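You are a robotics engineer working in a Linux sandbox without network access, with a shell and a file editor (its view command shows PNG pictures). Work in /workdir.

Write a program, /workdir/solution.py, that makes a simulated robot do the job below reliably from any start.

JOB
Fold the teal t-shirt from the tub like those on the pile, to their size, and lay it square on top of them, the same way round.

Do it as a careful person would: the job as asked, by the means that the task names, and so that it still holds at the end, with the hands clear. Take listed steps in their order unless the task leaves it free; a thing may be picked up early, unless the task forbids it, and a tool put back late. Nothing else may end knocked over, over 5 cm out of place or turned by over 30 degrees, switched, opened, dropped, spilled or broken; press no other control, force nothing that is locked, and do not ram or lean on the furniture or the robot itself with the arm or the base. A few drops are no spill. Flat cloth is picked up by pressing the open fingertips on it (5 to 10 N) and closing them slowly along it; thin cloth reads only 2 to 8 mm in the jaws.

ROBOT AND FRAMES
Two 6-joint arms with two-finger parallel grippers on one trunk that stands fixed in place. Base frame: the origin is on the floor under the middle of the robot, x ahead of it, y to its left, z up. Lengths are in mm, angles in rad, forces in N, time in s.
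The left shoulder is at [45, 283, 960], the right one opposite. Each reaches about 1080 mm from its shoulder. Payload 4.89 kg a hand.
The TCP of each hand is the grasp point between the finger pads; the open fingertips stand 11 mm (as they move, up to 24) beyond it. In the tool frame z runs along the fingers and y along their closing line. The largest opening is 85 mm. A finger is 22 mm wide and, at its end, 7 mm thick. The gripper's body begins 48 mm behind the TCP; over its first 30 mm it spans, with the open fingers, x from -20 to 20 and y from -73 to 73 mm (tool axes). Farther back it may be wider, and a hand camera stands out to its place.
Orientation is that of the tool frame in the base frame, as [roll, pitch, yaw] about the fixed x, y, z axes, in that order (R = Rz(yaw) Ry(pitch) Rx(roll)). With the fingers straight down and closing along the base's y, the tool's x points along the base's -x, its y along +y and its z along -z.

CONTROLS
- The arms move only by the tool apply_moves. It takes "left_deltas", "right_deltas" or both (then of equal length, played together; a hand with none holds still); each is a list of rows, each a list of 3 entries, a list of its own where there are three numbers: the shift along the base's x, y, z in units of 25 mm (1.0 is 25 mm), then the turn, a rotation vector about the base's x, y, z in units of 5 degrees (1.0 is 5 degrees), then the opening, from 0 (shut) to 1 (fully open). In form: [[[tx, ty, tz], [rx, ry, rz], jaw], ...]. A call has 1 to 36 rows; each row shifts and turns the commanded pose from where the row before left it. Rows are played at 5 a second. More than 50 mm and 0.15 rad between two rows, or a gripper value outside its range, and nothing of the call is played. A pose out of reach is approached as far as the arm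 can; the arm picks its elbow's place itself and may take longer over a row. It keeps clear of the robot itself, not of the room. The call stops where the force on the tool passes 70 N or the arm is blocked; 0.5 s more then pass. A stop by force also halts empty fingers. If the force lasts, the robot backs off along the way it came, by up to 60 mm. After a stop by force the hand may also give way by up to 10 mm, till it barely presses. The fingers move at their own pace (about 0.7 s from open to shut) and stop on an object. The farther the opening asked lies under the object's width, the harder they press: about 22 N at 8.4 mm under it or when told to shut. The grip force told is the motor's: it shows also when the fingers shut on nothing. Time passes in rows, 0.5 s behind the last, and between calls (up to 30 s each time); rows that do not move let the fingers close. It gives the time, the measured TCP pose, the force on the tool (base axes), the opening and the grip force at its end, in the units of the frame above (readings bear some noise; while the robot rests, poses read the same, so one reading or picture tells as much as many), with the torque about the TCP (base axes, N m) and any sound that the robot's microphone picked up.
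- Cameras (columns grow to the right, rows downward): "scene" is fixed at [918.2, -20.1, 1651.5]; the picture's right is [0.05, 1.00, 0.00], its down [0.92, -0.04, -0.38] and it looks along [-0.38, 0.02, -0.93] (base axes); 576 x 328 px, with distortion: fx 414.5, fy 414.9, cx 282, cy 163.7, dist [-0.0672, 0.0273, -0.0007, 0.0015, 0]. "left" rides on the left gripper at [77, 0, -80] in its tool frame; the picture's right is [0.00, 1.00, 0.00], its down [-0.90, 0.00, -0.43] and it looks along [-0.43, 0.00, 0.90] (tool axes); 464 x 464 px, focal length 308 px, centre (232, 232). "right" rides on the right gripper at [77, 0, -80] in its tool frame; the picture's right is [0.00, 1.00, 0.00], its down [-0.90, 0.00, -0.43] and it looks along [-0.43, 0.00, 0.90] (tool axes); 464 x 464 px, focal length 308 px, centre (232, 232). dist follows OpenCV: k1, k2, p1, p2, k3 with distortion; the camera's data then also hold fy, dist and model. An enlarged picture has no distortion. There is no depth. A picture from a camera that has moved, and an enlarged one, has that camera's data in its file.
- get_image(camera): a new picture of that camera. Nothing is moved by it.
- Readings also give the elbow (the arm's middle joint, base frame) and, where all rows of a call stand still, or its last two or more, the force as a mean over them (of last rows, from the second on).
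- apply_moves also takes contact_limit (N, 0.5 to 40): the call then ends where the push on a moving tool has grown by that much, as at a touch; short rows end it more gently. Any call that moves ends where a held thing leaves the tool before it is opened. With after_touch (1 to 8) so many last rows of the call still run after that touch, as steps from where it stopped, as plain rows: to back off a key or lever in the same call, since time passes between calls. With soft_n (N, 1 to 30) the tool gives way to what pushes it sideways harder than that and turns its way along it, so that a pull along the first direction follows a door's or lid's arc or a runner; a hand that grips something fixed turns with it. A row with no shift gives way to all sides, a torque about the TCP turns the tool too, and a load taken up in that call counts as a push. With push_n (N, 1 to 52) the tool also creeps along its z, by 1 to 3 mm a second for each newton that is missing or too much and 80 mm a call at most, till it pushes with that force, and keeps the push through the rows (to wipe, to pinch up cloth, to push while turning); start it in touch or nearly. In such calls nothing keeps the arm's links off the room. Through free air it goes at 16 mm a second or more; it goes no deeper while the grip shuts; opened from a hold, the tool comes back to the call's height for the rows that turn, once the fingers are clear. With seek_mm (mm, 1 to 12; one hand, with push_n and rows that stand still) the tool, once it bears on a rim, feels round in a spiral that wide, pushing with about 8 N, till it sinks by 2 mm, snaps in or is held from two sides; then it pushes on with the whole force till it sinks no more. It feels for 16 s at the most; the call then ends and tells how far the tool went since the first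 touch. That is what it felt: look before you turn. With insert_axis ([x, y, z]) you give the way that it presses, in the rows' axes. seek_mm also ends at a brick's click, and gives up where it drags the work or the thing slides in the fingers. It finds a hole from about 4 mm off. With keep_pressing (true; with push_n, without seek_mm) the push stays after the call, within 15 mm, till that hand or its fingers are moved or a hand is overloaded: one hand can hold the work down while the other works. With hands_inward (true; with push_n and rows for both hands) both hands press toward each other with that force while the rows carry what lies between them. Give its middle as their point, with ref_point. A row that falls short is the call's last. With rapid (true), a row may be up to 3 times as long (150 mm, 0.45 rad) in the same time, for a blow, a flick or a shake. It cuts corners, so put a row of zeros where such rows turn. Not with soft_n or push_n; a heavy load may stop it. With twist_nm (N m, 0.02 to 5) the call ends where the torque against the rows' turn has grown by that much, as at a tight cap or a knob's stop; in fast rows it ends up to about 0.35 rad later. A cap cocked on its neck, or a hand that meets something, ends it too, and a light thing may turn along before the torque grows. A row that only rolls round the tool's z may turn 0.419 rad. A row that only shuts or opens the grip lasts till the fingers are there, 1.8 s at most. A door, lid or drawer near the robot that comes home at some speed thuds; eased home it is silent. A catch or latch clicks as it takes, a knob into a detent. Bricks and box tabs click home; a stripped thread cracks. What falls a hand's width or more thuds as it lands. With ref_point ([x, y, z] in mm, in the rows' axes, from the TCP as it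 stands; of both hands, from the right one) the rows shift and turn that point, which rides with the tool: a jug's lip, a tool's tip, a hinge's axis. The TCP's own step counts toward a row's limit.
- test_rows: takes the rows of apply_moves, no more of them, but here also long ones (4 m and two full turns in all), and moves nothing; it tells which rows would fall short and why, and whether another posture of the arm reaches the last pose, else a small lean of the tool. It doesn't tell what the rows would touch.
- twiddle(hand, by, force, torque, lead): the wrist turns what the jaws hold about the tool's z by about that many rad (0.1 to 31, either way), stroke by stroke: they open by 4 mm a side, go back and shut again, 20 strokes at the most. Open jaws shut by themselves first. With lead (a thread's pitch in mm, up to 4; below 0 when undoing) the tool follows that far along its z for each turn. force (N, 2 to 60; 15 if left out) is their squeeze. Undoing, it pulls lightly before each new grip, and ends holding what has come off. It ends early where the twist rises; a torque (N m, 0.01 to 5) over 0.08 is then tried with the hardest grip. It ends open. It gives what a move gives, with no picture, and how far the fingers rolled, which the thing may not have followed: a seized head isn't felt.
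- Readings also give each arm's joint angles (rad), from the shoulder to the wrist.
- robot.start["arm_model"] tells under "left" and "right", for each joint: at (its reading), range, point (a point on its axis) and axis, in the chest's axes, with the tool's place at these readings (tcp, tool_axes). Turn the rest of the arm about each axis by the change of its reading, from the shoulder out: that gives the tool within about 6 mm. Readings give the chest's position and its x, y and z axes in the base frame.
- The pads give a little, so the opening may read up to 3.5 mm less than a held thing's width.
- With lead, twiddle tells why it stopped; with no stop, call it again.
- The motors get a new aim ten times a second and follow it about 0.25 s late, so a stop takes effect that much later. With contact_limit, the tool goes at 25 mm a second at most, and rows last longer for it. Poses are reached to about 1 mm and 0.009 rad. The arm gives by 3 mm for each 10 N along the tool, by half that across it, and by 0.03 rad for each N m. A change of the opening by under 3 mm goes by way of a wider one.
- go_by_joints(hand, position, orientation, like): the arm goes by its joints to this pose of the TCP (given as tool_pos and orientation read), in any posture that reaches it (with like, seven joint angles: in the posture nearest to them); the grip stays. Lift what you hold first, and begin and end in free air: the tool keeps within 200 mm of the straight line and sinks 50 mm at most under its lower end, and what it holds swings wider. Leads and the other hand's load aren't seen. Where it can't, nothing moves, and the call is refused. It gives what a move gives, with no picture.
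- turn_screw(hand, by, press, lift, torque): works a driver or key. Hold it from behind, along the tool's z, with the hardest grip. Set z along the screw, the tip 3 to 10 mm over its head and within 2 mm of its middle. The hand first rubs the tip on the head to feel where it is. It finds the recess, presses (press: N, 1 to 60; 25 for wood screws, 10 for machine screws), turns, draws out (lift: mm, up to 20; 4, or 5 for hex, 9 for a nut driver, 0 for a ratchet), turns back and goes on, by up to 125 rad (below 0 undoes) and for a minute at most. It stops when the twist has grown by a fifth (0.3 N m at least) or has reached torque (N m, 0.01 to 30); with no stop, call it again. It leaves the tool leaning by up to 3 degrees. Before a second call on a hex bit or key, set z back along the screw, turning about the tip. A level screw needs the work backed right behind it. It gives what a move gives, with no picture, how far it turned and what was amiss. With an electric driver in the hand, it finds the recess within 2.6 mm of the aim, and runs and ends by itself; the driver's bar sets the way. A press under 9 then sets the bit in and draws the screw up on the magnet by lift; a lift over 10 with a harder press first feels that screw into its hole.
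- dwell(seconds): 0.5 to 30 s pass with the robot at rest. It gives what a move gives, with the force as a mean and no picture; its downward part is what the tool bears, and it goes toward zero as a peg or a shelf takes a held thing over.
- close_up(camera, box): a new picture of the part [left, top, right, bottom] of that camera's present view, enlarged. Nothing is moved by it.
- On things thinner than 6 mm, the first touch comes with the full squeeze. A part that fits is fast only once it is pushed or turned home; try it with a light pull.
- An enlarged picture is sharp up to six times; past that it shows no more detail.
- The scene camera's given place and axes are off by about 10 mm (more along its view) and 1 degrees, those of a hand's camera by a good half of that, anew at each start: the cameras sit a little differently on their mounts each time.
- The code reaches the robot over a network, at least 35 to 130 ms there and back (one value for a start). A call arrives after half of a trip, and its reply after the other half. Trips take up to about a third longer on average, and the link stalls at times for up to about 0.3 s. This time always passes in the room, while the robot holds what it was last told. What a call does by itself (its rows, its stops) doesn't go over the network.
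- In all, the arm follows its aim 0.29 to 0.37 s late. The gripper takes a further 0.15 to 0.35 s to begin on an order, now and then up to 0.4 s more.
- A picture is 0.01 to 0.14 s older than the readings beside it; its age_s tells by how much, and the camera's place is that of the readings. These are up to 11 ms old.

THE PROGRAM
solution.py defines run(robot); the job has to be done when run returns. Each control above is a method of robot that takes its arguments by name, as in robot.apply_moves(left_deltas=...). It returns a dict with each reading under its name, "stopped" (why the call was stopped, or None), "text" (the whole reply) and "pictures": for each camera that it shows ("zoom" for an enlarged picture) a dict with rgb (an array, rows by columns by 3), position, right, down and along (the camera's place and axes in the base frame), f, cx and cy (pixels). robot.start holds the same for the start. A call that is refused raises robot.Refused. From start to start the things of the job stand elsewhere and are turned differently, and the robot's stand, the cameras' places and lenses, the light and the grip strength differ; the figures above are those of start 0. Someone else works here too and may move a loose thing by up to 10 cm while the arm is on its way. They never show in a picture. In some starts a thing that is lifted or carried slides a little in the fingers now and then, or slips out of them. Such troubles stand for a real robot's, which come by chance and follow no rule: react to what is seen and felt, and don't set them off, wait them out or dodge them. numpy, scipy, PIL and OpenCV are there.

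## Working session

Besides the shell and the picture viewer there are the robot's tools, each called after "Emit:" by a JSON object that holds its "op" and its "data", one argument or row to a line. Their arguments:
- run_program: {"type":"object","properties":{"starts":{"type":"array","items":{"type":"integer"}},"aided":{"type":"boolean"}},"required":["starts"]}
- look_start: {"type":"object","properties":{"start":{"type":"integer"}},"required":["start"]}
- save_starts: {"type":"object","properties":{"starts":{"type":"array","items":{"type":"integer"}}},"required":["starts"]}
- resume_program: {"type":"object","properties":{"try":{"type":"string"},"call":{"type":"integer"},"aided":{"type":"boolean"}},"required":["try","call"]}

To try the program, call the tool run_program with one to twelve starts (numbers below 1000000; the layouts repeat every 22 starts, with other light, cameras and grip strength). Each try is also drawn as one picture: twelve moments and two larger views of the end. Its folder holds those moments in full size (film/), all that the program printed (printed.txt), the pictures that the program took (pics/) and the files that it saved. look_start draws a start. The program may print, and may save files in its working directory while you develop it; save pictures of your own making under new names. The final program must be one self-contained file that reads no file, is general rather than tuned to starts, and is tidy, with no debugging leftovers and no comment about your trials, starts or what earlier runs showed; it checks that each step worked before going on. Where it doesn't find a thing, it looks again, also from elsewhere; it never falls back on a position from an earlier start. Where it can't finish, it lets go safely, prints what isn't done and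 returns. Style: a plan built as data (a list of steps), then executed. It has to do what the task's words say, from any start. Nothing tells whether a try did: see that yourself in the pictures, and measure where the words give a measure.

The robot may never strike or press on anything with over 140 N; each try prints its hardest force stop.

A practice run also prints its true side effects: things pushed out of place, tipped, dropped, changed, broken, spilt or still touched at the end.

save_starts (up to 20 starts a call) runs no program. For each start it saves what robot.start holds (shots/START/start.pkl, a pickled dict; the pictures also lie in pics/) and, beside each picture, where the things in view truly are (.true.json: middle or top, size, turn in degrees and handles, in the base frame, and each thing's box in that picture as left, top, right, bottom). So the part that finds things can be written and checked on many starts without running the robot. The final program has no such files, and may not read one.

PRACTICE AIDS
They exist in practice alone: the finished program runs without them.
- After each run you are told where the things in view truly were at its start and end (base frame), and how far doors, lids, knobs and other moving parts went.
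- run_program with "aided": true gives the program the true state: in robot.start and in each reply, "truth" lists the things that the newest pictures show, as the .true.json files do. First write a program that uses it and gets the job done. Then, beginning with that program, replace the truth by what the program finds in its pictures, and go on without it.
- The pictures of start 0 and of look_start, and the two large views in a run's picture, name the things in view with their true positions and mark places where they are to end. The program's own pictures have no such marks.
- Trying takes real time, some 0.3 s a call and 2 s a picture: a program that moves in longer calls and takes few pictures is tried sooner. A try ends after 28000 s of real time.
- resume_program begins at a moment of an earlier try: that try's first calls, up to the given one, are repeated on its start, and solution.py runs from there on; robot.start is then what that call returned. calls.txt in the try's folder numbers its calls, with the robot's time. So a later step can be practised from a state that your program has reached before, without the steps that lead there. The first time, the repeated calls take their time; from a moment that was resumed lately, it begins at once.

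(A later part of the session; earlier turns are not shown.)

```bash
cd /workdir; cat src/d_cloth.py src/e_job.py
```

```text
BODY_WIDTH, BODY_LENGTH = 345.0, 468.0      # a flat t-shirt, at the hem and from the hem to the collar


class Cloth:
    """The teal shirt as one view shows it."""

    def __init__(self, view, near, z):
        self.chart = chart = Chart(near - 480, near + 480, z, 2)
        rgb, sees = chart.draw(view)
        teal = opened(is_teal(rgb) & sees, 1)
        self.mask = largest(closed(teal, 4))
        self.area = chart.area(self.mask)
        self.found = self.area > 6000
        if self.found:
            self.whole = not (cv2.dilate(self.mask.astype(np.uint8), disc(3)).astype(bool) & ~sees).any()
            self.outline = chart.outline(self.mask)
            self.points = chart.xy[::2, ::2][self.mask[::2, ::2]]
            self.middle = self.points.mean(axis=0)
            white = rgb[..., [0, 2]].min(axis=-1) > 0.95 * np.median(rgb[teal & self.mask, 1])
            self.printed = chart.xy[white & ~teal & closed(self.mask, 22)]
            badge = largest(opened(self.mask & ~teal, 8))
            self.badge = chart.xy[badge].mean(axis=0) if chart.area(badge) > 2500 else None

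    def tip(self, end, depth=30.0):
        """Where to pinch the tip of the cloth at a point of its outline, and the yaw to do it with."""
        distance = np.linalg.norm(self.points - end, axis=1)
        return self.points[distance < depth].mean(axis=0), bearing(self.points[distance < 2 * depth].mean(axis=0) - end)

    def bulk(self, end):
        """How much cloth lies round a point of the outline: little at a sharp tip."""
        return (np.linalg.norm(self.points - end, axis=1) < 60).sum()

    def end_toward(self, way):
        return self.outline[np.argmax(self.outline @ way)]

    def end_of(self, line, inset):
        """The point of a line that lies so far inside the outline, where the line leaves the cloth."""
        along, across = line.local(self.points).T
        on = along[abs(across) < 7]
        if len(on) < 20:
            raise Trouble("the shirt does not lie as expected")
        return line.point(on.max() + 2 - inset)


def line_through(points, way):
    """The line that fits points, running about along way, and how far they stray from it."""
    if len(points) < 10:
        raise Trouble("an edge of the shirt was not found")
    dx, dy, x, y = cv2.fitLine(points.astype(np.float32), cv2.DIST_HUBER, 3, 0.01, 0.01).ravel()
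    line = Box((x, y), np.array([dx, dy]) * np.sign(way @ (dx, dy)))
    return line, np.percentile(abs(line.local(points)[:, 1]), 92)


def lower_body(cloth, way):
    """How well the cloth's end behind way fills a hem's width, and the frame of that end."""
    along, across = Box(cloth.middle, way).local(cloth.points).T
    hem = np.percentile(along, 0.7) - 2
    lower = along < hem + 190
    right, left = np.percentile(across[lower], [0.7, 99.3]) + [-2, 2]
    misfit = max(0, abs((left - right) / BODY_WIDTH - 0.96) - 0.07)
    frame = Box(Box(cloth.middle, way).point(hem, (left + right) / 2), way, along.max() + 2 - hem, left - right)
    return lower.sum() * 16 / (190 * (left - right)) - misfit, frame


class Body:
    """The shirt, found by its square lower end. frame starts at the hem and runs to the collar;
    a side is 1 for the frame's left and -1 for its right."""

    def __init__(self, cloth, ways=heading(np.arange(0, 360, 3))):
        self.fill, self.frame = max((lower_body(cloth, way) for way in ways), key=lambda found: found[0])
        self.cloth = cloth
        self.along, self.across = self.frame.local(cloth.outline).T

    def corner(self, side):
        return self.cloth.outline[np.argmax(np.where(self.along < 130, side * self.across - self.along, -np.inf))]

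    def cuff(self, side):
        upper = self.along > self.frame.length / 2
        return self.cloth.outline[np.argmax(np.where(upper, side * self.across + 0.3 * self.along, -np.inf))]

    def sleeve(self, side):
        """How far a cuff stands out beyond the body."""
        return side * self.frame.local(self.cuff(side))[1] - self.frame.width / 2

    def edge(self, side, upto=200):
        picked = (self.along > 40) & (self.along < upto) & (side * self.across > 0)
        return line_through(self.cloth.outline[picked], self.frame.way)

    def bluntness(self, side):
        """How far a corner of the hem falls short of a square one."""
        return np.linalg.norm(self.corner(side) - self.frame.point(0, side * self.frame.width / 2))

    def face_up(self):
        """Whether the print is up; a yoke that has fallen over the body shows the other face."""
        printed = self.frame.local(self.cloth.printed)[:, 0]
        if self.frame.length > 410:
            return len(printed) > 150
        return len(printed) < 12 or printed.min() < self.frame.length - 75

    def centre_line(self):
        """The line from the middle of the hem to the middle of the collar."""
        hem = (self.corner(1) + self.corner(-1)) / 2
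        collar = self.across[self.along > self.frame.length - 24]
        return Box(hem, self.frame.point(self.frame.length, (collar.min() + collar.max()) / 2) - hem)


# ---------------------------------------------------------------- routes for held cloth

def carried(spots, stations):
    """Takes the hands along as one. A station: their middle, their turn so far, their height, their lean."""
    middle = np.mean([p[:2] for p in spots.values()], axis=0)
    return {h: [pose(Box(xy, heading(turn)).point(*(p[:2] - middle)), z, p[3] + turn, lean) for xy, turn, z, lean in stations]
            for h, p in spots.items()}


def joined(*routes):
    return {h: [p for route in routes for p in np.atleast_2d(route[h])] for h in routes[0]}


def hung_and_laid(spots, z, end, way, line, depth, rise=150.0):
    """Lifts cloth till it hangs, turns the line from the right hand to the left to a bearing and
    lays the cloth out along way, so that the middle between the hands comes down at end."""
    middle = (spots[LEFT][:2] + spots[RIGHT][:2]) / 2
    turn = nearest_turn(line - bearing(spots[LEFT] - spots[RIGHT]), 0)
    start = end - (depth + 15) * way
    return carried(spots, [(middle, 0, z + rise, (0, 0)), ((middle + start) / 2, turn / 2, z + (rise + depth) / 2 + 20, (0, 0)),
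                           (start, turn, z + depth + 20, (0, 0)), (end - (depth / 2 + 20) * way, turn, z + depth / 2 + 10, -15 * way),
                           (end - 35 * way, turn, z + 40, -28 * way), (end, turn, z + 17, -30 * way)])


def turned_over(spots, z, crease, drop):
    """Takes held cloth over a crease, whose way is the way that the flap goes."""
    return {h: [pose(p[:2] - crease.way * crease.local(p[:2])[0] * share, z + max(drop, -crease.local(p[:2])[0] * height),
                     p[3], crease.way * lean)
                for share, height, lean in ((0.5, 0.5, 10), (1, 0.8, 0), (1.5, 0.65, -15), (2, 0, -28))]
            for h, p in spots.items()}


def on_an_arc(box, goal):
    """The places of a box that slides to a goal, turning evenly."""
    turn, chord = nearest_turn(bearing(goal.way) - bearing(box.way), 0), goal.middle - box.middle
    return [Box(box.middle + t * chord - np.radians(turn) * t * (1 - t) / 2 * left_of(chord),
                heading(bearing(box.way) + t * turn), box.length, box.width) for t in np.linspace(0, 1, 7)]


# ---------------------------------------------------------------- the job

SURVEY = [((620, 0), -90), ((620, 650), -90), ((560, 400), 0), ((620, 300), 90), ((620, 1000), 90)]
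SURVEY_LEVEL, SURVEY_HEIGHT = 750.0, 650.0
WORK_BEARING = -5.0         # the shirt is laid along this line, which both arms can follow


class Job:
    def __init__(self, robot):
        self.robot, self.arms = robot, Arms(robot)
        self.mounts = {LEFT: np.zeros(6), RIGHT: np.zeros(6)}
        self.holding = set()
        self.standby = pose((430, min(self.arms.at(RIGHT)[1], -330)), 1100, 0)

    # ------------------------------------------------------------ looking

    def go(self, paths, pace=CARRY, **options):
        stopped = self.arms.move(paths, pace, **options)
        if stopped and "contact_limit" not in options:
            raise Trouble(stopped)
        for hand in self.holding:
            if self.arms.width(hand) < 0.9:
                raise Trouble(f"the {hand} hand lost the cloth")

    def look(self, xy, z, height, yaw, hand=LEFT):
        """Takes a picture from above a point, with the right hand out of the way if it is free."""
        paths = {hand: [look_pose(hand, xy, z, height, yaw)]}
        if hand == LEFT and RIGHT not in self.holding:
            paths[RIGHT] = [self.standby]
        self.go(paths, BRISK, jaw={hand: 1.0})
        return View(self.robot.get_image(camera=hand)["pictures"][hand], self.mounts[hand])

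    def see_shirt(self, near=None, thickness=4.0, height=620.0, yaw=WORK_BEARING, hand=LEFT):
        near = self.work.point(-60) if near is None else near
        z = self.table.z + thickness
        cloth = Cloth(self.look(near, z, height, yaw, hand), near, z)
        if not cloth.found:
            raise Trouble("the shirt is not in view")
        return cloth

    def survey(self):
        arms = self.arms
        self.go({RIGHT: [self.standby], LEFT: [pose(arms.at(LEFT), 1180, 0)]}, BRISK, jaw={LEFT: 1, RIGHT: 1})
        views = [self.look(xy, SURVEY_LEVEL, SURVEY_HEIGHT, yaw) for xy, yaw in SURVEY]
        table = Table(views, calibrate(views, self.mounts[LEFT]))
        self.work = Box((max(table.low[0] + 270, 520, 520 + 0.2 * table.low[1]), table.low[1] + 275), heading(WORK_BEARING))
        self.standby = pose((430, table.low[1] - 260), table.z + 340, 30)
        near = table.places["pile"]
        close = [self.look(near, table.z + 40, 400, bearing(outward(LEFT, near)) + turn) for turn in (75, -75)]
        points = calibrate(views + close, self.mounts[LEFT])
        self.table = table = Table(views, points)
        above = points[(np.linalg.norm(points[:, :2] - near, axis=1) < 90) & (points[:, 2] > table.z + 5), 2]
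        if len(above) < 8:
            raise Trouble("the pile's height was not found")
        self.pile_z = np.median(above)
        self.pile = find_pile(close[-1], near, self.pile_z)
        arms.floor, arms.wall, arms.blocks["pile"] = table.z, table.high[0], (self.pile, self.pile_z)
        between = (table.places["shirt"] + table.places["tub"]) / 2
        others = [self.look(between, table.z, 450, yaw, RIGHT) for yaw in (100, -10)]
        calibrate(views + others, self.mounts[RIGHT])

    # ------------------------------------------------------------ the tub

    def see_tub(self, near, turn):
        view = self.look(near, self.table.z + TUB_HEIGHT, 420, bearing(outward(LEFT, near)))
        tub = find_tub(self.table, view, near, heading(turn))
        if tub.width > tub.length:
            tub = Box(tub.middle, heading(nearest_turn(bearing(tub.way) + 90, turn, 180)), tub.width, tub.length)
        return tub, Cloth(view, near, self.table.z + 20)

    def slide_tub(self, tub, cloth, routes):
        """Takes the tub by a long wall and slides it along the handiest route of middles and bearings."""
        z, options = self.table.z + TUB_HEIGHT - 44, []
        for route in routes:
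            boxes = [tub] + [Box(middle, heading(turn), tub.length, tub.width) for middle, turn in route]
            turns = [bearing(b.way) for b in boxes]
            yaw = wrist_yaw(LEFT, route[0][0], (turns[0] + turns[-1]) / 2, 180) - (turns[0] + turns[-1]) / 2
            for along, across in product((0, -45, 45), (tub.width / 2 - 3, 3 - tub.width / 2)):
                path = [pose(b.point(along, across), z, yaw + turn) for b, turn in zip(boxes, turns)]
                stretch = Posture(LEFT, path).stretch
                spare = min(0.97 - stretch.max(), stretch.min() - 0.24, 0.02)
                crowded = cloth.found and np.linalg.norm(cloth.points - path[0][:2], axis=1).min() < 55
                cost = crowded - spare + abs(along) * 1e-4 + abs(turns[-1] - turns[0]) * 1e-5 + path[-1][0] * 1e-5
                options.append((cost, path, boxes[-1]))
        _, path, end = min(options, key=lambda o: o[0])
        self.arms.blocks.pop("tub", None)
        self.go({LEFT: [raised(path[0], 120), raised(path[0], 55)]}, BRISK, jaw={LEFT: 0.55})
        self.go({LEFT: path[:1]}, GENTLE, exact=True, contact_limit=8)
        self.arms.set_jaws({LEFT: 0})
        self.go({LEFT: path[1:]}, 40, exact=True)
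        self.go({LEFT: [raised(self.arms.at(LEFT), 100)]}, release={LEFT: 0.4})
        self.arms.blocks["tub"] = end, self.table.z + TUB_HEIGHT
        return bearing(end.way)

    def park_tub(self):
        table = self.table
        self.tub_home, cloth = self.see_tub(table.places["tub"], 0)
        tub = self.tub_home
        x = min(table.high[0] - tub.width / 2 - 25, 910 + tub.width / 2)
        beside = table.chart.xy[table.taken & (table.chart.xy[..., 0] > x - tub.width / 2 - 20)][:, 1]
        y = min(table.low[1] + 750, *beside[beside > table.low[1] + 450]) - tub.length / 2 - 30
        self.tub_bend, self.tub_park = np.array([tub.middle[0] + 80, y - 50]), np.array([x, y])
        routes = [[(self.tub_bend, turn / 2), (self.tub_park - (60, 0), turn), (self.tub_park, turn)] for turn in (-90, 90)]
        self.tub_turn = self.slide_tub(tub, cloth, routes)

    def return_tub(self):
        tub, cloth = self.see_tub(self.tub_park, self.tub_turn)
        self.slide_tub(tub, cloth, [[(self.tub_park - (60, 0), self.tub_turn), (self.tub_bend, self.tub_turn / 2),
                                     (self.tub_home.middle, bearing(self.tub_home.way))]])

    # ------------------------------------------------------------ the pile

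    def see_pile(self):
        near = self.pile.middle
        self.pile = find_pile(self.look(near, self.pile_z, 430, bearing(outward(LEFT, near))), near, self.pile_z)
        self.arms.blocks["pile"] = self.pile, self.pile_z

    def slide_pile(self, goal):
        """Pushes the pile to a goal with the open fingers, low against one of its sides."""
        arms, boxes, options = self.arms, on_an_arc(self.pile, goal), []
        side = -np.sign(self.pile.local(goal.middle)[1])
        leans = np.radians(np.arange(LEAN, -32, -3))
        for half in (-90, 90):
            turn = bearing(boxes[3].way)
            yaw, path, cost = wrist_yaw(LEFT, boxes[3].middle, turn + half) - turn, [], 0.0
            for box in boxes:
                arms.blocks["pile"] = box, self.pile_z - 8
                poses = [pose(box.point(0, side * (box.width / 2 + 8 + 40 * max(0, -np.sin(lean)))),
                              self.table.z - 13 * np.cos(lean) + 11 * abs(np.sin(lean)), bearing(box.way) + yaw,
                              -side * np.degrees(lean) * left_of(box.way)) for lean in leans]
                costs = arms.strain(arms.paired({LEFT: poses})) - leans
                path.append(poses[costs.argmin()])
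                cost += costs.min() + abs(Posture(LEFT, path[-1]).twist[0]) / 1000
            options.append((cost, path))
        path = min(options, key=lambda o: o[0])[1]
        before, after = [p + np.r_[side * 28 * left_of(box.way), 0, 0, 0, 0] for p, box in ((path[0], boxes[0]), (path[-1], goal))]
        arms.blocks["pile"] = self.pile, self.pile_z - 8
        self.go({LEFT: [raised(before, 170), raised(before, 70)]}, BRISK, jaw={LEFT: 1.0})
        self.go({LEFT: [raised(before, -12)]}, GENTLE, exact=True, contact_limit=3)
        clearance = arms.at(LEFT)[2] - before[2] + 4
        log('touch',self.table.z,clearance-4,arms.now['left_force'])
        path = [raised(p, clearance) for p in [before] + path]
        stopped = arms.move({LEFT: path}, GENTLE, exact=True, contact_limit=15)
        self.pile = boxes[-1]
        arms.blocks["pile"] = self.pile, self.pile_z
        here = raised(arms.at(LEFT) + after - path[-1], clearance)
        self.go({LEFT: [here, raised(here, 130)]}, exact=True)
        if stopped:
            raise Trouble("the pile would not slide")

    def pile_station(self, outline):
        """Where the pile is in reach of both hands, clear of an outline."""
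        x, turn = max(self.table.low[0] + 150, 440), bearing(self.pile.way)
        for y in np.arange(400, self.pile.middle[1] - 100, 10):
            square = 2 * (bearing(np.array([x, y]) - self.pile.middle) + 90) - turn
            station = Box((x, y), heading(np.clip(-12, square - 20, square + 20)), self.pile.length, self.pile.width)
            if station.distance(outline).min() > 22 and y > outline[:, 1].mean():
                return station
        return self.pile

    # ------------------------------------------------------------ handling cloth

    def spot(self, xy, yaw, lean=(0.0, 0.0)):
        return pose(xy, self.table.z, yaw, lean)

    def pinch(self, routes, opening=0.5):
        """Pinches the cloth at the start of the handiest route and gives the rest of that route."""
        arms, route = self.arms, self.arms.plan(routes)
        self.go({h: [raised(path[0], 140), raised(path[0], 55)] for h, path in route.items()}, BRISK,
                jaw={h: opening for h in route})
        empty = list(route)
        for attempt in range(3):
            above = {h: [route[h][0] - np.r_[9 * tool_turn(route[h][0]).apply(UP), 0, 0, 0]] for h in empty}
            self.go(above, exact=True, release={h: min(1.0, opening + 0.12 * attempt) for h in empty if attempt})
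            jaws = [arms.jaw[empty[0]]] + list(np.linspace(arms.jaw[empty[0]], 0, 5)) + [0]
            arms.play({h: [STILL + [float(j)] for j in jaws] for h in empty}, push_n=7 + attempt)
            empty = [h for h in empty if arms.width(h) < 1.7]
            if not empty:
                self.holding |= set(route)
                return {h: path[1:] for h, path in route.items()}
        raise Trouble(f"the {empty[0]} hand pinched no cloth")

    def let_go(self, away=(0.0, 0.0), hands=HANDS):
        """Opens the hands and draws them off the cloth, first along it and then up."""
        hands = [h for h in hands if h in self.holding]
        self.holding -= set(hands)
        aside = {h: self.arms.at(h) + np.r_[away, 6, 0, 0, 0] for h in hands}
        self.go({h: [p, raised(p, 110)] for h, p in aside.items()}, release={h: 0.4 for h in hands})

    def work_cloth(self, routes, away, pace=40):
        self.go(self.pinch(routes), pace)
        self.let_go(away)

    def trail(self):
        """Lets the shirt hang from the left hand and draws it out along the table; gives the line."""
        z = self.table.z
        start = np.array([max(self.table.low[0] + 230, 500), self.table.low[1] + 100])
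        end = start + (110, 530)
        yaw = wrist_yaw(LEFT, end, bearing(end - start), 180)
        self.go({LEFT: [raised(self.arms.at(LEFT), 200), pose(start, z + 530, yaw),
                        pose(start + 0.95 * (end - start), z + 50, yaw), pose(end, z + 14, yaw)]})
        return start, end

    def spread(self, span, depth, shift=0.0):
        """Lifts the shirt with both hands, pulls the held edge straight and lays it out away from the robot."""
        arms, work, z = self.arms, self.work, self.table.z
        spots = {h: arms.at(h) for h in HANDS}
        yaws = {h: nearest_turn(WORK_BEARING + 90, p[3].clip(-120, 120), 180) for h, p in spots.items()}

        def hold(along, height, half):
            return {h: pose(work.point(along, shift + s * half + max(0, half - 215)), z + height, yaws[h],
                            -s * (25 + height / 30) * left_of(work.way)) for h, s in SIDE.items()}

        last = min(215, depth - 210)
        first = last - depth - 25
        start = hold(first, depth + 25, span / 2)
        turn = nearest_turn(WORK_BEARING + 90 - bearing(spots[LEFT] - spots[RIGHT]), 0)
        middle = (spots[LEFT] + spots[RIGHT])[:2] / 2
        lift = carried(spots, [((middle + work.point(first, shift)) / 2, turn / 2, z + 90 + depth / 2, (0, 0))])
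        for h in HANDS:
            lift[h][0][3:] = (spots[h] + start[h])[3:] / 2
        self.go({h: [raised(spots[h], 150), lift[h][0], start[h]] for h in HANDS})
        reach = (min(520, span + 190) - span) / 2
        self.go({h: [arms.at(h) + np.r_[s * reach * left_of(work.way), 0, 0, 0, 0]] for h, s in SIDE.items()}, 12, contact_limit=3)
        span = np.linalg.norm((arms.at(LEFT) - arms.at(RIGHT))[:3]) - 14
        self.go(joined(hold(first + 20, depth + 5, span / 2), hold(last - 30, 55, span / 2), hold(last, 14, span / 2)))
        self.let_go()

    def pinch_tips(self, cloth, *choices):
        """Pinches tips of the cloth; each choice gives hands and their points of its outline."""
        self.pinch([{h: [self.spot(*cloth.tip(end))] for h, end in choice.items()} for choice in choices])

    def spread_by(self, cloth, choices, depth, shift=0.0):
        self.pinch_tips(cloth, *choices)
        self.spread(np.linalg.norm((self.arms.at(LEFT) - self.arms.at(RIGHT))[:2]) - 35, depth, shift)

    def shake_out(self):
        """Hangs the shirt by its lowest tip twice over and lays it out between the last two tips."""
        cloth = self.see_shirt(self.table.places["shirt"], height=480)
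        self.pinch_tips(cloth, {LEFT: cloth.end_toward(heading(-150))})
        start, end = self.trail()
        self.let_go()
        cloth = self.see_shirt((start + end) / 2)
        self.pinch_tips(cloth, {LEFT: cloth.end_toward(start - end)})
        start, end = self.trail()
        cloth = self.see_shirt(end + unit(start - end) * 440, height=430, yaw=bearing(end - start), hand=RIGHT)
        self.pinch_tips(cloth, {RIGHT: cloth.end_toward(start - end)})
        self.spread(np.linalg.norm((self.arms.at(LEFT) - self.arms.at(RIGHT))[:2]) - 40, 380)
```

```bash
cd /workdir; cat src/dev.py src/x_fold.py src/x_unfold.py src/x_push.py; cat dry.py; cat t_cls.py; cat sheet.py; cat mont.py
```

```text
# ---------------------------------------------------------------- development only
import time, pickle, traceback
T0=time.time()
def log(*a):
    with open('log.txt','a') as f: print(*a,file=f)
class Spy:
    def __init__(s,robot):
        s.r=robot; s.start=robot.start; s.Refused=robot.Refused; s.n=0; s.truth=robot.start.get('truth')
    def shirt(s):
        for t in s.truth or []:
            if 'teal' in t['name']: return t
    def tub(s):
        for t in s.truth or []:
            if 'tub' in t['name']: return t
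    def pile(s): return [(t['name'][7:10],t['centre'],t.get('yaw'),t.get('size')) for t in s.truth or [] if 'folded' in t['name']]
    def sb(s):
        t=s.shirt()
        return '' if t is None else str((np.array(t['own_corners']+[t['neck']],int).tolist(),int(t['top_z']),t['lies_open'])).replace(' ','')
    def apply_moves(s,**kw):
        r=s.r.apply_moves(**kw); s.n+=1; s.truth=r.get('truth') or s.truth
        hs=[h for h in('left','right') if h+'_deltas' in kw]
        extra=[l[:150] for l in r['text'].split('\n')[1:] if ': [' not in l and '_width' not in l and 'grasp_f' not in l and not l.startswith('t: ')]
        log(f"#{s.n} t={r['t']} real={time.time()-T0:.0f} n={len(kw[hs[0]+'_deltas'])}",*[k for k in kw if 'deltas' not in k and k!='rapid'],*[f"{h[0]}={np.round(r[h+'_tool_pos']).astype(int).tolist()} F={np.round(r[h+'_force']).astype(int).tolist()} w={r[h+'_width']}".replace(', ',',') for h in hs],(r['stopped'] or '')[:60],*extra,s.sb())
        return r
    def get_image(s,camera):
        r=s.r.get_image(camera=camera); s.n+=1; s.truth=r.get('truth') or s.truth; log(f'#{s.n} pic {camera}'); return r
    def close_up(s,camera,box):
        r=s.r.close_up(camera=camera,box=box); s.n+=1; s.truth=r.get('truth') or s.truth; log(f'#{s.n} zoom {camera}'); return r
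POS={0: [589.8, 225.3, 1105.8], 1: [602.6, 201.7, 1040.3], 2: [536.4, 163.0, 1105.2], 3: [628.3, 174.5, 1070.3], 4: [594.2, 372.1, 1064.0], 5: [494.7, 430.7, 1089.5], 6: [622.2, 210.0, 1104.7], 7: [577.0, 420.2, 1087.1], 8: [570.7, 548.6, 1089.4], 9: [570.9, 311.9, 1012.9], 10: [639.9, 365.2, 1043.6], 11: [557.5, 318.2, 1062.0], 12: [488.9, 488.7, 1046.4], 13: [584.3, 327.6, 1095.8], 14: [506.2, 332.2, 1028.2], 15: [509.2, 234.2, 1095.6], 16: [652.2, 300.2, 1031.6], 17: [542.2, 142.6, 1069.4], 18: [511.4, 230.0, 1107.8], 19: [557.8, 54.7, 1069.7], 20: [532.6, 174.7, 1103.3], 21: [526.3, 323.5, 1019.4], 22: [673.8, 333.4, 1078.9], 23: [611.2, 199.0, 1024.4]}
def which(robot): return min(POS,key=lambda k:np.linalg.norm(np.array(POS[k])-robot.start['left_tool_pos']))

VAR={1:('A1',1,'V1'),3:('A1',1,'V3'),13:('A1',1,'V1'),19:('A2',1,'V1'),20:('A2',1,'V2'),
     0:('B',-1,'V1'),7:('B',-1,'V1'),9:('B',-1,'V3'),12:('B',-1,'V1'),5:('B',0,'V2'),8:('B',0,'V2'),21:('B',0,'V2')}
def tell(b,c):
    try: fl=[np.round(b.flaws(s),2).tolist() for s in(1,-1)]
    except Trouble as e: fl=e
    log('BODY score',round(b.score,2),'W',round(b.frame.width),'L',round(b.frame.length),'way',round(bearing(b.frame.way)),'area',round(c.area),'badge',c.badge is not None and np.round(b.frame.local(c.badge)).tolist(),fl)
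def run(robot):
    k=which(robot); robot=Spy(robot); j=Job(robot); log(k,VAR[k])
    try: experiment(j,k,*VAR[k])
    except Exception: log(traceback.format_exc())
def arrange(j,want,cuffs):
    W=j.work; L=left_of(W.way)
    c=j.see_shirt(); apex=c.end_toward(-W.way); far={s:c.end_toward(W.way*.5+s*L) for s in(1,-1)}
    keep=-1
    if cuffs and c.badge is not None: keep=min(far,key=lambda s:np.linalg.norm(far[s]-c.badge))
    log('STAGE apex keep',keep)
    j.spread_by(c,[{LEFT:far[1],RIGHT:apex} if keep==1 else {LEFT:apex,RIGHT:far[-1]}],440)
    for n in range(6):
        c=j.see_shirt(); b=Body(c); tell(b,c); F=b.frame
        if b.score<.7: raise Trouble('messy')
        collar=int(np.sign(F.way@L))
        if abs(F.way@L)>.7:
            near=collar
            if want in(0,collar):
                if c.badge is not None and max(b.flaws(near))<1.2+.1*n and c.area>135000: return b,near
                p=[b.corner(near),b.cuff(near)][::collar]
                log('STAGE flip'); j.spread_by(c,[{RIGHT:p[0],LEFT:p[1]}],455,-50*collar)
            else:
                p=[(b.corner if collar==1 else b.cuff)(s) for s in(1,-1)]
                log('STAGE end'); j.spread_by(c,[{RIGHT:p[0],LEFT:p[1]},{RIGHT:p[1],LEFT:p[0]}],450)
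        else:
            right=-int(np.sign(F.way@W.way)); ch=[]
            for col in(1,-1):
                if want in(0,col):
                    p=[b.corner(right),b.cuff(right)][::col]; ch.append({RIGHT:p[0],LEFT:p[1]})
            log('STAGE side'); j.spread_by(c,ch,455,-50*want)
    raise Trouble('not arranged')
def by_y(j,a,b):
    a,b=sorted((a,b),key=lambda p:p[1]); return {RIGHT:a,LEFT:b}
def both(a,b): return [{LEFT:a,RIGHT:b},{LEFT:b,RIGHT:a}]
def long_edge(j,c,way,toward):
    F=Box(c.middle,way); al,ac=F.local(c.outline).T; s=np.sign(left_of(way)@toward)
    e,r=line_through(c.outline[(al>al.min()+50)&(al<al.max()-70)&(s*ac>0)],way); log('edge stray',round(r,1),'bearing',round(bearing(e.way)))
    return e,s
def experiment(j,k,method,want,tow):
    j.survey(); j.park_tub(); T=j.table; W=j.work; z=T.z; P=j.pile; L=left_of(W.way); half=P.width/2
    log('mounts',j.mounts,T.z,T.low,'pile',P.length,P.width,bearing(P.way),j.pile_z)
    log('STAGE shake'); j.shake_out()
    b,near=arrange(j,want,want==-1 or k==5); c=b.cloth; F=b.centre_line(near); collar=near; ax=bearing(F.way)
    log('centre line',F.middle,ax)
    ridge=lambda c,line:by_y(j,*[j.spot(xy,bearing(line.way)) for xy in c.ends_of(line,17)])
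    log('STAGE first fold',method)
    if method=='B':
        sp=ridge(c,Box(F.point(0,near*half),F.way))
        j.work_cloth([joined(sp,hung_and_laid(sp,z,W.point(-130),-W.way,WORK_BEARING+90,355))],-30*W.way)
        c=j.see_shirt(); e,s=long_edge(j,c,L*collar,-W.way); out=-s*left_of(e.way)
        log('STAGE second fold')
        sp=ridge(c,Box(e.middle+out*(P.width-2),e.way)); m=(sp[LEFT]+sp[RIGHT])[:2]/2
        st=[(m+out*d,0,z+h,-out*l) for d,h,l in((-45,80,0),(-115,165,0),(-95,125,10),(-25,45,26),(6,19,30))]
        j.work_cloth([joined(sp,carried(sp,st))],30*out)
    else:
        if method=='A1':
            sp=by_y(j,*[j.spot(*c.tip(e)) for e in(b.corner(near),b.cuff(near))]); loc={h:F.local(p[:2]) for h,p in sp.items()}
            G=Box(W.point(-10,-235*collar),L*collar); fin={h:G.point(q[0],-q[1]) for h,q in loc.items()}; line=bearing(fin[LEFT]-fin[RIGHT])
            r=hung_and_laid(sp,z,(fin[LEFT]+fin[RIGHT])/2,heading(line-90),line,455)
            r2=turned_over({h:p[-1] for h,p in r.items()},z,Box(W.point(-10+half+4),-W.way),16)
            j.work_cloth([joined(sp,r,r2)],-30*W.way)
        else:
            sp=ridge(c,Box(F.point(0,near*half),F.way))
            j.work_cloth([joined(sp,hung_and_laid(sp,z,W.point(half),W.way,WORK_BEARING+90,355))],30*W.way)
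        c=j.see_shirt(); e,s=long_edge(j,c,L*collar,W.way); inn=s*left_of(e.way)
        log('STAGE second fold')
        G=Box(c.middle,e.way); al,ac=G.local(c.outline).T
        ends=[c.outline[np.argmax(np.where(al<al.min()+130,-s*ac-al,-1e9))],c.outline[np.argmax(np.where(al>0,-s*ac+.4*al,-1e9))]]
        sp=by_y(j,*[j.spot(*c.tip(q),15*inn) for q in ends])
        j.work_cloth([joined(sp,turned_over(sp,z,Box(e.middle-inn*(P.width+4),inn),20))],30*inn,32)
    c=j.see_shirt(W.point(-40),8,520); S=box_round(c.outline,L*collar); al,ac=S.local(c.outline).T; top=np.percentile(al,97)
    log('STAGE half fold; strip',round(S.length),round(S.width),round(bearing(S.way)),'top',top)
    if method=='B':
        a,b2=[j.spot(S.point(top-P.length+4,s*(S.width/2-18)),bearing(S.way)+90) for s in(1,-1)]; R=[]
        for sp in both(a,b2):
            d=bearing(sp[LEFT]-sp[RIGHT])
            if want==0:
                way=-heading(bearing(P.way)/2); end=np.array([max(T.low[0]+140,400),T.low[1]+200])
            else: way=-S.way; end=W.point(-30,0)
            turn=nearest_turn(bearing(-way)-bearing(S.way),0)
            if want==0 and abs(nearest_turn(d+turn-90,0))>90: continue
            R.append(joined(sp,hung_and_laid(sp,z,end,way,d+turn,235,250)))
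        j.work_cloth(R,30*way,36); near=end-way*110; pw=-way
    else:
        a,b2=[j.spot(c.ends_of(Box(S.point(0,s*(S.width/2-24)),S.way),18)[1],bearing(S.way),-15*S.way) for s in(1,-1)]
        cr=Box(S.point(top-P.length+4),-S.way)
        j.work_cloth([joined(sp,turned_over(sp,z,cr,24)) for sp in both(a,b2)],-30*S.way,36); near=cr.point(110); pw=-S.way
    c=j.see_shirt(near,15,430); B=box_round(c.outline,pw); log('STAGE tow',tow,'packet',round(B.length),round(B.width),round(bearing(B.way)),B.middle)
    corner=B.local(c.end_toward(left_of(B.way)-B.way))
    grip={'V1':B.local(c.tip(B.point(*corner),42)[0]),'V2':np.array([0,B.width/2-18]),'V3':np.array([18-B.length/2,0])}[tow]
    j.work_cloth([{LEFT:towed(B,P,grip,z,j.pile_z)}],25*unit(P.point(*grip)-P.middle),30)
    for n in range(2):
        c=j.see_shirt(P.middle,j.pile_z-z+12,400,bearing(outward(LEFT,P.middle))); B=box_round(c.outline,P.way); turn=nearest_turn(bearing(P.way)-bearing(B.way),0)
        log('RESULT',round(B.length),round(B.width),np.round(P.local(B.middle)),round(-turn,1))
        if n: break
        if k%2:
            log('STAGE press'); yaw=wrist_yaw(LEFT,B.middle,bearing(B.way),90); p=pose(B.middle,j.pile_z+22,yaw); err=P.middle-B.middle
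            j.go({LEFT:[raised(p,100),p]},jaw={LEFT:1}); j.arms.play({LEFT:[STILL+[1.]]*3},push_n=8,keep_pressing=True)
            j.arms.move({LEFT:[j.arms.at(LEFT)+np.r_[err,0,np.clip(turn,-25,25),0,0]]},10,exact=True,push_n=8)
            j.go({LEFT:[raised(j.arms.at(LEFT),100)]})
        else:
            log('STAGE pull'); cs=[np.array([a*B.length/2,b*B.width/2]) for a in(1,-1) for b in(1,-1)]
            q=max(cs,key=lambda q:(P.point(*q)-B.point(*q))@unit(B.point(*q)-B.middle)); xy,yaw=c.tip(c.end_toward(B.point(*q)-B.middle),42)
            d=P.point(*B.local(xy))-xy; log('corner',q,d); p=pose(xy,j.pile_z+4,yaw); e=pose(xy+d,j.pile_z+14,yaw+turn)
            j.work_cloth([{LEFT:[p,raised(p,12),e]}],20*unit(xy-B.middle),15)
    j.return_tub()

POS={0: [589.8, 225.3, 1105.8], 1: [602.6, 201.7, 1040.3], 2: [536.4, 163.0, 1105.2], 3: [628.3, 174.5, 1070.3], 4: [594.2, 372.1, 1064.0], 5: [494.7, 430.7, 1089.5], 6: [622.2, 210.0, 1104.7], 7: [577.0, 420.2, 1087.1], 8: [570.7, 548.6, 1089.4], 9: [570.9, 311.9, 1012.9], 10: [639.9, 365.2, 1043.6], 11: [557.5, 318.2, 1062.0], 12: [488.9, 488.7, 1046.4], 13: [584.3, 327.6, 1095.8], 14: [506.2, 332.2, 1028.2], 15: [509.2, 234.2, 1095.6], 16: [652.2, 300.2, 1031.6], 17: [542.2, 142.6, 1069.4], 18: [511.4, 230.0, 1107.8], 19: [557.8, 54.7, 1069.7], 20: [532.6, 174.7, 1103.3], 21: [526.3, 323.5, 1019.4], 22: [673.8, 333.4, 1078.9], 23: [611.2, 199.0, 1024.4]}
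def which(robot): return min(POS,key=lambda k:np.linalg.norm(np.array(POS[k])-robot.start['left_tool_pos']))
def tell(b,c): log('BODY score',round(b.score,2),'W',round(b.frame.width),'L',round(b.frame.length),'way',round(bearing(b.frame.way)),'area',round(c.area),'print',c.shows_print,'sleeves',[len(v)*16 for v in b.sleeves.values()])
def run(robot):
    k=which(robot); robot=Spy(robot); j=Job(robot); log(k)
    try: experiment(j,k,[0,1,3,5,7,8,9,12,13,19,20,21,k].index(k))
    except Exception: log(traceback.format_exc())
def experiment(j,k,i):
    j.survey(); j.park_tub(); T=j.table; W=j.work
    log('mounts',j.mounts,T.z,T.low)
    c=j.see_shirt(T.places['shirt'],height=480)
    ok=T.holds(c.outline,30); r=np.linalg.norm(c.outline-c.middle,axis=1)
    pick=[]
    for n in range(3):
        e=c.outline[np.argmax(np.where(ok,r,0))]; pick.append(e); ok&=np.linalg.norm(c.outline-e,axis=1)>70
    log('picks',np.round(pick).tolist(),i%3)
    j.pinch({LEFT:c.tip(pick[i%3])})
    s,e=j.trail()
    c=j.see_shirt((s+e)/2,release=[LEFT])
    j.pinch({LEFT:c.tip(c.end_toward(s-e))})
    s,e=j.trail()
    c=j.see_shirt(e+unit(s-e)*440,height=430,yaw=bearing(e-s),hand=RIGHT)
    j.pinch({RIGHT:c.tip(c.end_toward(s-e))})
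    span=np.linalg.norm(j.arms.at(LEFT)-j.arms.at(RIGHT),axis=0) if 0 else np.linalg.norm((j.arms.at(LEFT)-j.arms.at(RIGHT))[:2])
    log('span',span,j.lay(1,span-40,380))
    c=j.see_shirt(release=[LEFT]); log('area',c.area)
    j.pinch({LEFT:c.tip(c.end_toward(-W.way))})
    log('span',j.lay(1,340,420))
    c=j.see_shirt(release=[LEFT,RIGHT]); b=Body(c); tell(b,c)
    for rep in range(2):
        if b.score<.65: return
        rank=lambda s:W.local(b.corners[s])@[-.5,1]
        sl=max((-1,1),key=rank); F=b.frame; spots={}
        for h,s in((LEFT,sl),(RIGHT,-sl)):
            spots[h]=c.tip(b.corners[s]) if i%2 else (b.corners[s]+F.way*17-s*left_of(F.way)*17,bearing(F.way))
        way=-sl*(-1 if c.shows_print else 1)
        j.pinch(spots); log('way',way,'span',j.lay(way,np.linalg.norm(spots[LEFT][0]-spots[RIGHT][0])-35,435))
        c=j.see_shirt(release=[LEFT,RIGHT]); b=Body(c); tell(b,c); F=b.frame
        if b.score>.85 and not c.shows_print: break
    else: return
    half=j.pile.width/2; ax=bearing(F.way); v=(i//2)%2
    for n,s in enumerate((-1,1)):
        P=F.local(b.sleeves[s])
        if len(P)<60: continue
        t=s*P[:,1]; q=P[t>F.width/2+.45*(t.max()-F.width/2)].mean(0)
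        j.turn_over({LEFT:(F.point(*q),ax+90*v)},{LEFT:F.point(q[0],s*(2*half+6)-q[1])},drop=12+4*n)
        j.arms.move({LEFT:[raised(j.arms.at(LEFT),70)]},release={LEFT:.35}); j.holding.clear()
    c=j.see_shirt(); al,ac=F.local(c.outline).T
    for s in(-1,1):
        q=F.local(c.outline[np.argmax(np.where(al<130,s*ac-al,-1e9))])+[20,-s*14]; log('corner',q)
        j.turn_over({LEFT:(F.point(*q),ax+90*v)},{LEFT:F.point(q[0],s*(2*half+6)-q[1])},arc=1,opening=.4)
        j.arms.move({LEFT:[raised(j.arms.at(LEFT),70)]},release={LEFT:.35}); j.holding.clear()
    c=j.see_shirt(); S=box_round(c.outline,F.way); log('strip',S.length,S.width)
    d=-1 if (i//4)%2 else 1   # 1: hem goes over
    j.turn_over({LEFT:(S.point(-d*(S.length/2-22)),bearing(S.way))},{LEFT:S.point(d*(S.length/2-26))},drop=18,arc=.7,lean=25)
    c=j.see_shirt(S.point(d*110),height=480,release=[LEFT]); B=box_round(c.outline,S.way*d); log('packet',B.length,B.width)
    P=j.pile; L=B.length-24
    turn=bearing(P.way)-bearing(B.way)+(180 if d==1 else 0)
    j.pinch({LEFT:(B.point(B.length/2-24),bearing(P.way)-turn)},opening=.55,period=360)
    p=j.arms.at(LEFT)
    yaw=wrist_yaw(LEFT,P.middle,p[3]+turn); log('yaws',p[3],yaw)
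    top=j.pile_z
    j.carry({LEFT:[tips_at(B.point(0),T.z+L*.8,p[3]),tips_at(B.point(-B.length/2+30),top+L+40,p[3]),tips_at(P.point(-P.length/2-10),top+L+40,yaw)]},rest=2)
    j.picture(LEFT)
    j.carry({LEFT:[tips_at(P.point(-P.length/2+10),top+L,yaw),tips_at(P.point(-P.length/2+L*.55),top+L*.62,yaw),tips_at(P.point(P.length/2-45),top+55,yaw),tips_at(P.point(P.length/2-24),top+12,yaw)]},30)
    c=j.see_shirt(P.middle,top,height=420,yaw=bearing(outward(LEFT,P.middle)),release=[LEFT]); B=box_round(c.outline,P.way)
    log('final',B.length,B.width,P.local(B.middle),bearing(B.way)-bearing(P.way))
    j.return_tub()

def run(robot):
    global LEAN
    k=which(robot); LEAN=4 if k in(1,19,21,8) else 0; robot=Spy(robot); j=Job(robot)
    def tell(w): log(w,np.round(j.pile.middle),round(bearing(j.pile.way),1),round(j.pile.length),round(j.pile.width),robot.pile())
    try:
        j.survey(); j.park_tub(); tell('PILE survey'); j.see_pile(); tell('PILE home'); home=j.pile
        y=max(j.table.low[1]+265,330); B=Box((j.work.middle[0],y-113),(0,1))
        st=j.pile_station(np.array([B.point(a,b) for a in(-113,0,113) for b in np.linspace(-101,101,9)]))
        j.slide_pile(st); tell('PILE wanted'); j.see_pile(); tell('PILE station')
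        j.slide_pile(home); tell('PILE wanted'); j.see_pile(); tell('PILE back')
        j.return_tub()
    except Exception: log(traceback.format_exc())
"""kinematic stand-in with drawn pictures, to catch slips of the pen and reach problems before a real try"""
import sys,os,importlib.util,numpy as np,pickle,json,glob,cv2,inspect
from scipy.spatial.transform import Rotation as Rot
import lib; from viz import loadpic
sp=importlib.util.spec_from_file_location('s','solution.py'); S=importlib.util.module_from_spec(sp); sp.loader.exec_module(S)
import t_opt
TB=pickle.load(open('tb.pkl','rb'))
H=[(0,172),(270,160),(262,192),(340,245),(425,135),(467,55),(452,0)]
TEE=np.array(H+[(a,-b) for a,b in H[::-1]],float)-(233,0)
def rect(l,w): return np.array([(-l,-w),(l,-w),(l,w),(-l,w)])/2
class Fake:
    class Refused(Exception): pass
    def __init__(s,k,script):
        s.k=k; s.script=script
        s.start=pickle.load(open(f'shots/{k}/start.pkl','rb')); s.st=dict(s.start); s.st['text']='t'; s.n=0; s.calls=0
        P=[loadpic(f) for f in sorted(glob.glob(f'runs/010_start{k}/pics/*_left.png'))[1:]]; s.P=P[:5]+[P[5],P[7]]+P[-2:]
        s.tub=S.Box(*TB[k]['tub'],240,190); s.shape=None; s.minsep=1e9
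    def apply_moves(s,**kw):
        s.calls+=1; bad=set(); tr={}; LK={}; clr=99; wall=99
        for h in('left','right'):
            rows=kw.get(h+'_deltas')
            p=np.array(s.st[h+'_tool_pos'],float);R=Rot.from_euler('xyz',s.st[h+'_orientation']);m=3 if kw.get('rapid') else 1
            tr[h]=[p-R.apply([0,0,240])]
            LK[h]=[t_opt.links2(h,p,R.as_matrix())]
            if rows is None: continue
            assert 1<=len(rows)<=36; json.dumps(rows)
            if kw.get('contact_limit',9)<=3 and len(kw)>2: rows=rows[:len(rows)//3]
            q0=lib.ik(h,p,R.as_matrix()); tr[h]=[]; LK[h]=[]
            for d,w,j in rows:
                assert np.linalg.norm(d)*25<=50*m and np.radians(np.linalg.norm(w)*5)<=.15*m and 0<=j<=1,(d,w,j)
                p+=np.array(d)*25;R=Rot.from_rotvec(np.array(w)*5,degrees=True)*R; tr[h].append(p-R.apply([0,0,240]))
                r=lib.ik(h,p,R.as_matrix())
                LK[h].append(t_opt.links2(h,p,R.as_matrix())); wall=min(wall,TB[s.k]['high'][0]-(LK[h][-1][0][:,0]+LK[h][-1][1]).max())
                clr=min(clr,(p+R.apply([77,0,-85]))[2]-28-740,(p+R.apply([[a,b,-48] for a in(-20,20) for b in(-73,73)]))[:,2].min()-740)
                if r is None: bad.add((h,'none')); continue
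                q,st=r
                for nm,c in dict(stretch=st>.99,q4=q[3]>2.8,q5=not -1.1<q[4]<4.7,q6=not .3<q[5]<2.84,q7=abs(q[6])>3.0 or (q0 and abs(q[6]-q0[0][6])>2),q2=not -1.6<q[1]<1.9,low=p[2]<752,near=p[0]<230).items():
                    if c: bad.add((h,nm))
                q0=r
            if kw.get('push_n'): p[2]-=6
            s.st[h+'_tool_pos']=p.tolist();s.st[h+'_orientation']=R.as_euler('xyz').tolist();s.st[h+'_width']=max(4,j*85);n=len(rows)
        sep=np.linalg.norm(np.array(tr['left'])-np.array(tr['right']),axis=1).min()
        g=min(t_opt.gap2(LK['left'][min(i,len(LK['left'])-1)],LK['right'][min(i,len(LK['right'])-1)]) for i in range(n))
        if g<35: bad.add(('gap',round(g)))
        if clr<15: bad.add(('table',round(clr)))
        if wall<50: bad.add(('wall',round(wall)))
        if bad: print(s.k,'call',s.calls,s.stage[:14],[f.function for f in inspect.stack()[1:8] if f.function not in('play','move','go','experiment','apply_moves','run','<module>')],bad,np.round(s.st['left_tool_pos']),np.round(s.st['right_tool_pos']))
        s.st['t']=round(s.st['t']+n*.2+.7+(1.8 if kw.get('push_n') else 0),1); return dict(s.st)
    def get_image(s,camera):
        s.n+=1
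        if s.n<=len(s.P): return {'pictures':{camera:s.P[s.n-1]}}
        p=np.array(s.st[camera+'_tool_pos']);R=Rot.from_euler('xyz',s.st[camera+'_orientation'])
        c=dict(position=p+R.apply([77,0,-80]),right=R.apply([0,1,0]),down=R.apply([-.903,0,-.429]),along=R.apply([-.429,0,.903]),f=308.2,cx=232.,cy=232.)
        im=np.zeros((464,464,3),np.uint8); im[:]=(160,128,88)
        for xy,z,col in s.script(s,[f for f in inspect.stack()[1:12]]):
            cv2.fillPoly(im,[(np.nan_to_num(lib.project(c,np.c_[xy,np.full(len(xy),z)]))*8).astype(np.int32)],col,cv2.LINE_AA,3)
        c['rgb']=im; return {'pictures':{camera:c}}
TEAL=(60,140,135)
def put(B,xy): return np.array([B.point(*q) for q in xy])
def script(s,stack):
    j=[f.frame.f_locals['self'] for f in stack if isinstance(f.frame.f_locals.get('self'),S.Job)][0]; W=j.work; T=j.table
    if any(f.function=='see_tub' for f in stack):
        if hasattr(j,'tub_park'): s.tub=S.Box(j.tub_park,(0,1),240,190)
        return [(put(s.tub,rect(240,190)),810,(230,230,230))]
    s.i=getattr(s,'i',-1)+1; L=S.left_of(W.way); st=s.stage; m,want,tow=S.VAR[s.k]; WH=(230,230,220)
    line=S.Box((max(T.low[0]+230,500)+60,T.low[1]+385),(110,530)); lz=np.array([(-240,0),(-100,60),(245,10),(245,-10),(-100,-60)])
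    def tee(way,mid,up,lo=-999,hi=999):
        F=S.Box(mid,way); t=TEE.copy(); t[:,1]=t[:,1].clip(lo,hi)
        return [(put(F,t),744,TEAL)]+[(put(S.Box(F.point(97),way),rect(60,60)),744,WH)]*up
    if s.i<3: return [([put(S.Box(TB[s.k]['shirt'],(1,1)),rect(200,150)),put(line,lz),put(line,lz)][s.i],744,TEAL)]
    if st.startswith('shake'): return [(put(W,np.array([(175,260),(175,-220),(-140,20)])),744,TEAL),(put(S.Box(W.point(30,80),W.way),rect(60,60)),744,WH)]
    if st=='apex keep -1': s.col=1; return tee(S.heading(97),W.point(0,50),0)
    if st=='apex keep 1' or st=='end': return tee(W.way,W.point(0),0)
    if st=='side': s.col=want or 1; return tee(S.heading(-5+s.col*102),W.point(0),s.k%2)
    if st=='flip': return tee(S.heading(-5+s.col*102),W.point(0),1)
    c=s.col
    if st.startswith('first fold B'): return tee(L*c,W.point(-29),1,*((-999,101) if c==1 else (-101,999)))
    if st.startswith('first fold A'): return tee(L*c,W.point(-10),0,*((-101,999) if c==1 else (-999,101)))
    if st=='second fold': return tee(L*c,W.point(-25),0,-101,101)
    if st.startswith('half'):
        if want==0: B=S.Box((max(T.low[0]+140,400)+113,T.low[1]+200),S.heading(S.bearing(j.pile.way)/2))
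        else: B=S.Box(W.point(-25,-110),-L)
        return [(put(B,rect(227,202)),755,TEAL)]
    return [(put(S.Box(j.pile.point(12,-15),S.heading(S.bearing(j.pile.way)+8)),rect(225,200)),788,TEAL)]
if __name__=='__main__':
  import time
  if os.path.exists('log.txt'): os.remove('log.txt')
  lg=S.log
  for k in map(int,sys.argv[1:]):
    f=Fake(k,script); f.stage=''
    def log(*a):
        t=' '.join(map(str,a)); lg(*a)
        if t.startswith('STAGE'): f.stage=t[6:]
        if 'Traceback' in t: print(t[-500:])
    S.log=log
    pl=S.Arms.plan
    def plan(a,routes):
        t=time.time(); r=pl(a,routes); lg('plan %.1fs'%(time.time()-t),'strain',a.strain(a.paired(r)).round(0).tolist())
        for h,p in r.items(): lg('   ',h[0],*[str(np.round(q).astype(int).tolist()).replace(' ','') for q in p])
        return r
    S.Arms.plan=plan; t=time.time(); S.run(f); S.Arms.plan=pl; print(k,'t',f.st['t'],'pics',f.n,'cpu',round(time.time()-t))
import glob,sys,numpy as np,importlib.util
sp=importlib.util.spec_from_file_location('s','solution.py'); S=importlib.util.module_from_spec(sp); sp.loader.exec_module(S)
from viz import loadpic; import lib
def cloth(f,z=744):
    c=loadpic(f); mid=lib.backproj(c,np.array([232,153.]),z)[:2]
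    return S.Cloth(S.View(c,np.zeros(6)),mid,z)
def tell(f):
    c=cloth(f)
    if not c.found: return print(f,'none')
    b=S.Body(c); F=b.frame
    try: st=[round(b.edge(s)[1]) for s in(1,-1)]
    except Exception: st=None
    print(f[5:].replace('_start','/').replace('/pics','')[:-9].ljust(12),'fill %.2f'%b.fill,'W',round(F.width),'L',round(F.length),'way',round(S.bearing(F.way)),'A',round(c.area/1e3),'blunt',[round(b.bluntness(s)) for s in(1,-1)],'stray',st,'slv',[round(b.sleeve(s)) for s in(1,-1)],'print',len(c.printed),'up',b.face_up(),'badge',None if c.badge is None else np.round(F.local(c.badge)).astype(int).tolist(),'' if c.whole else 'CUT')
if __name__=='__main__':
    run,a,n=sys.argv[1],int(sys.argv[2]),int(sys.argv[3])
    for k in sys.argv[4:]:
        for f in [f for f in sorted(glob.glob(f'runs/{run}_start{k}/pics/*.png')) if '000_' not in f and 'scene' not in f][a:][:n]: tell(f)
"""rows of top-down charts: python3 sheet.py RUN first count starts..."""
import sys,glob,pickle,numpy as np,cv2
from viz import loadpic,ortho
from mont import mont
def top(f,res=2.6,half=390,mid=None,z=744):
    c=loadpic(f)
    if mid is None:
        import lib; mid=lib.backproj(c,np.array([232,153.]),z)
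    im=ortho(c,z,mid[0]-half,mid[0]+half-.01,mid[1]-half,mid[1]+half-.01,res)[...,::-1].copy()
    cv2.putText(im,f.split('_start')[1].replace('/pics','')[:-4],(3,12),0,.45,(0,255,255),1); return im
if __name__=='__main__':
    run,a,n=sys.argv[1],int(sys.argv[2]),int(sys.argv[3]); ims=[]
    for k in sys.argv[4:]:
        F=[f for f in sorted(glob.glob(f'runs/{run}_start{k}/pics/*.png')) if '000_' not in f and 'scene' not in f and 'zoom' not in f][a:][:n]
        r=[top(f) for f in F]; ims+=r+[np.zeros((300,300,3),np.uint8)]*(n-len(r))
    mont(ims,'pics/m.png',n)
import cv2,numpy as np,sys
def mont(files,out,cols=3,w=None,label=True):
    ims=[cv2.imread(f) if isinstance(f,str) else f for f in files]
    H=max(i.shape[0] for i in ims);W=max(i.shape[1] for i in ims)
    res=[]
    for f,i in zip(files,ims):
        c=np.zeros((H,W,3),np.uint8);c[:i.shape[0],:i.shape[1]]=i
        if w: c=cv2.resize(c,(w,int(H*w/W)),interpolation=cv2.INTER_AREA if w<W else cv2.INTER_CUBIC)
        if label and isinstance(f,str): cv2.putText(c,'/'.join(f.split('/')[-3::2])[-30:],(3,12),0,0.4,(0,255,255),1)
        res.append(c)
    while len(res)%cols: res.append(res[0]*0)
    cv2.imwrite(out,np.vstack([np.hstack(res[i:i+cols]) for i in range(0,len(res),cols)]))
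if __name__=='__main__':
    mont(sys.argv[3:],'pics/m.png',int(sys.argv[1]),int(sys.argv[2]) or None)
```

View /workdir/start0/pics/000_scene.png

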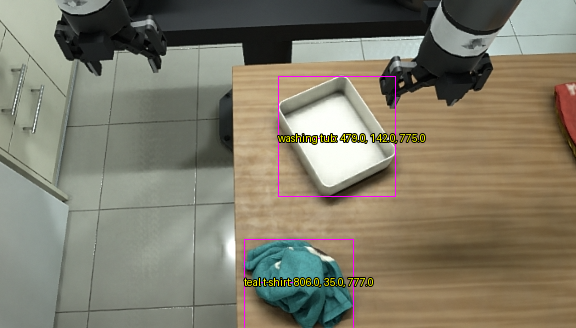

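```bash
cd /workdir; ls runs | sed 's/_start.*//' | sort | uniq -c; nproc; free -g; cat shots/0/pics/000_scene.true.json 2>/dev/null | head -120
```

```text
      1 002
      1 004
     11 005
     11 006
      1 007
      8 008
     12 009
     12 010
     12 011
      1 012
      1 013
     12 014
     12 015
      5 016
      6 017
      8 018
2
               total        used        free      shared  buff/cache   available
Mem:               3           0           3           0           0           3
Swap:              0           0           0
{"time_s": 0.0, "things": [{"name": "teal t-shirt", "centre": [806.0, 35.0, 777.0], "corners": [[716.0, 11.0, 747.0], [766.0, -80.0, 758.0], [909.0, 88.0, 746.0], [857.0, 141.0, 755.0]], "top_z": 869.0, "own_corners": [[820.0, -47.0, 742.0], [780.0, 31.0, 741.0], [896.0, 85.0, 741.0], [750.0, -40.0, 742.0]], "lies_open": 0.16, "neck": [847.0, 134.0, 742.0], "box": [244, 239, 353, 331]}, {"name": "washing tub", "centre": [479.0, 142.0, 775.0], "size": [240.0, 190.0, 70.0], "yaw": 24.0, "tilt": 0, "foot_top_z": [740.0, 810.0], "box": [278, 76, 395, 196]}]}
```

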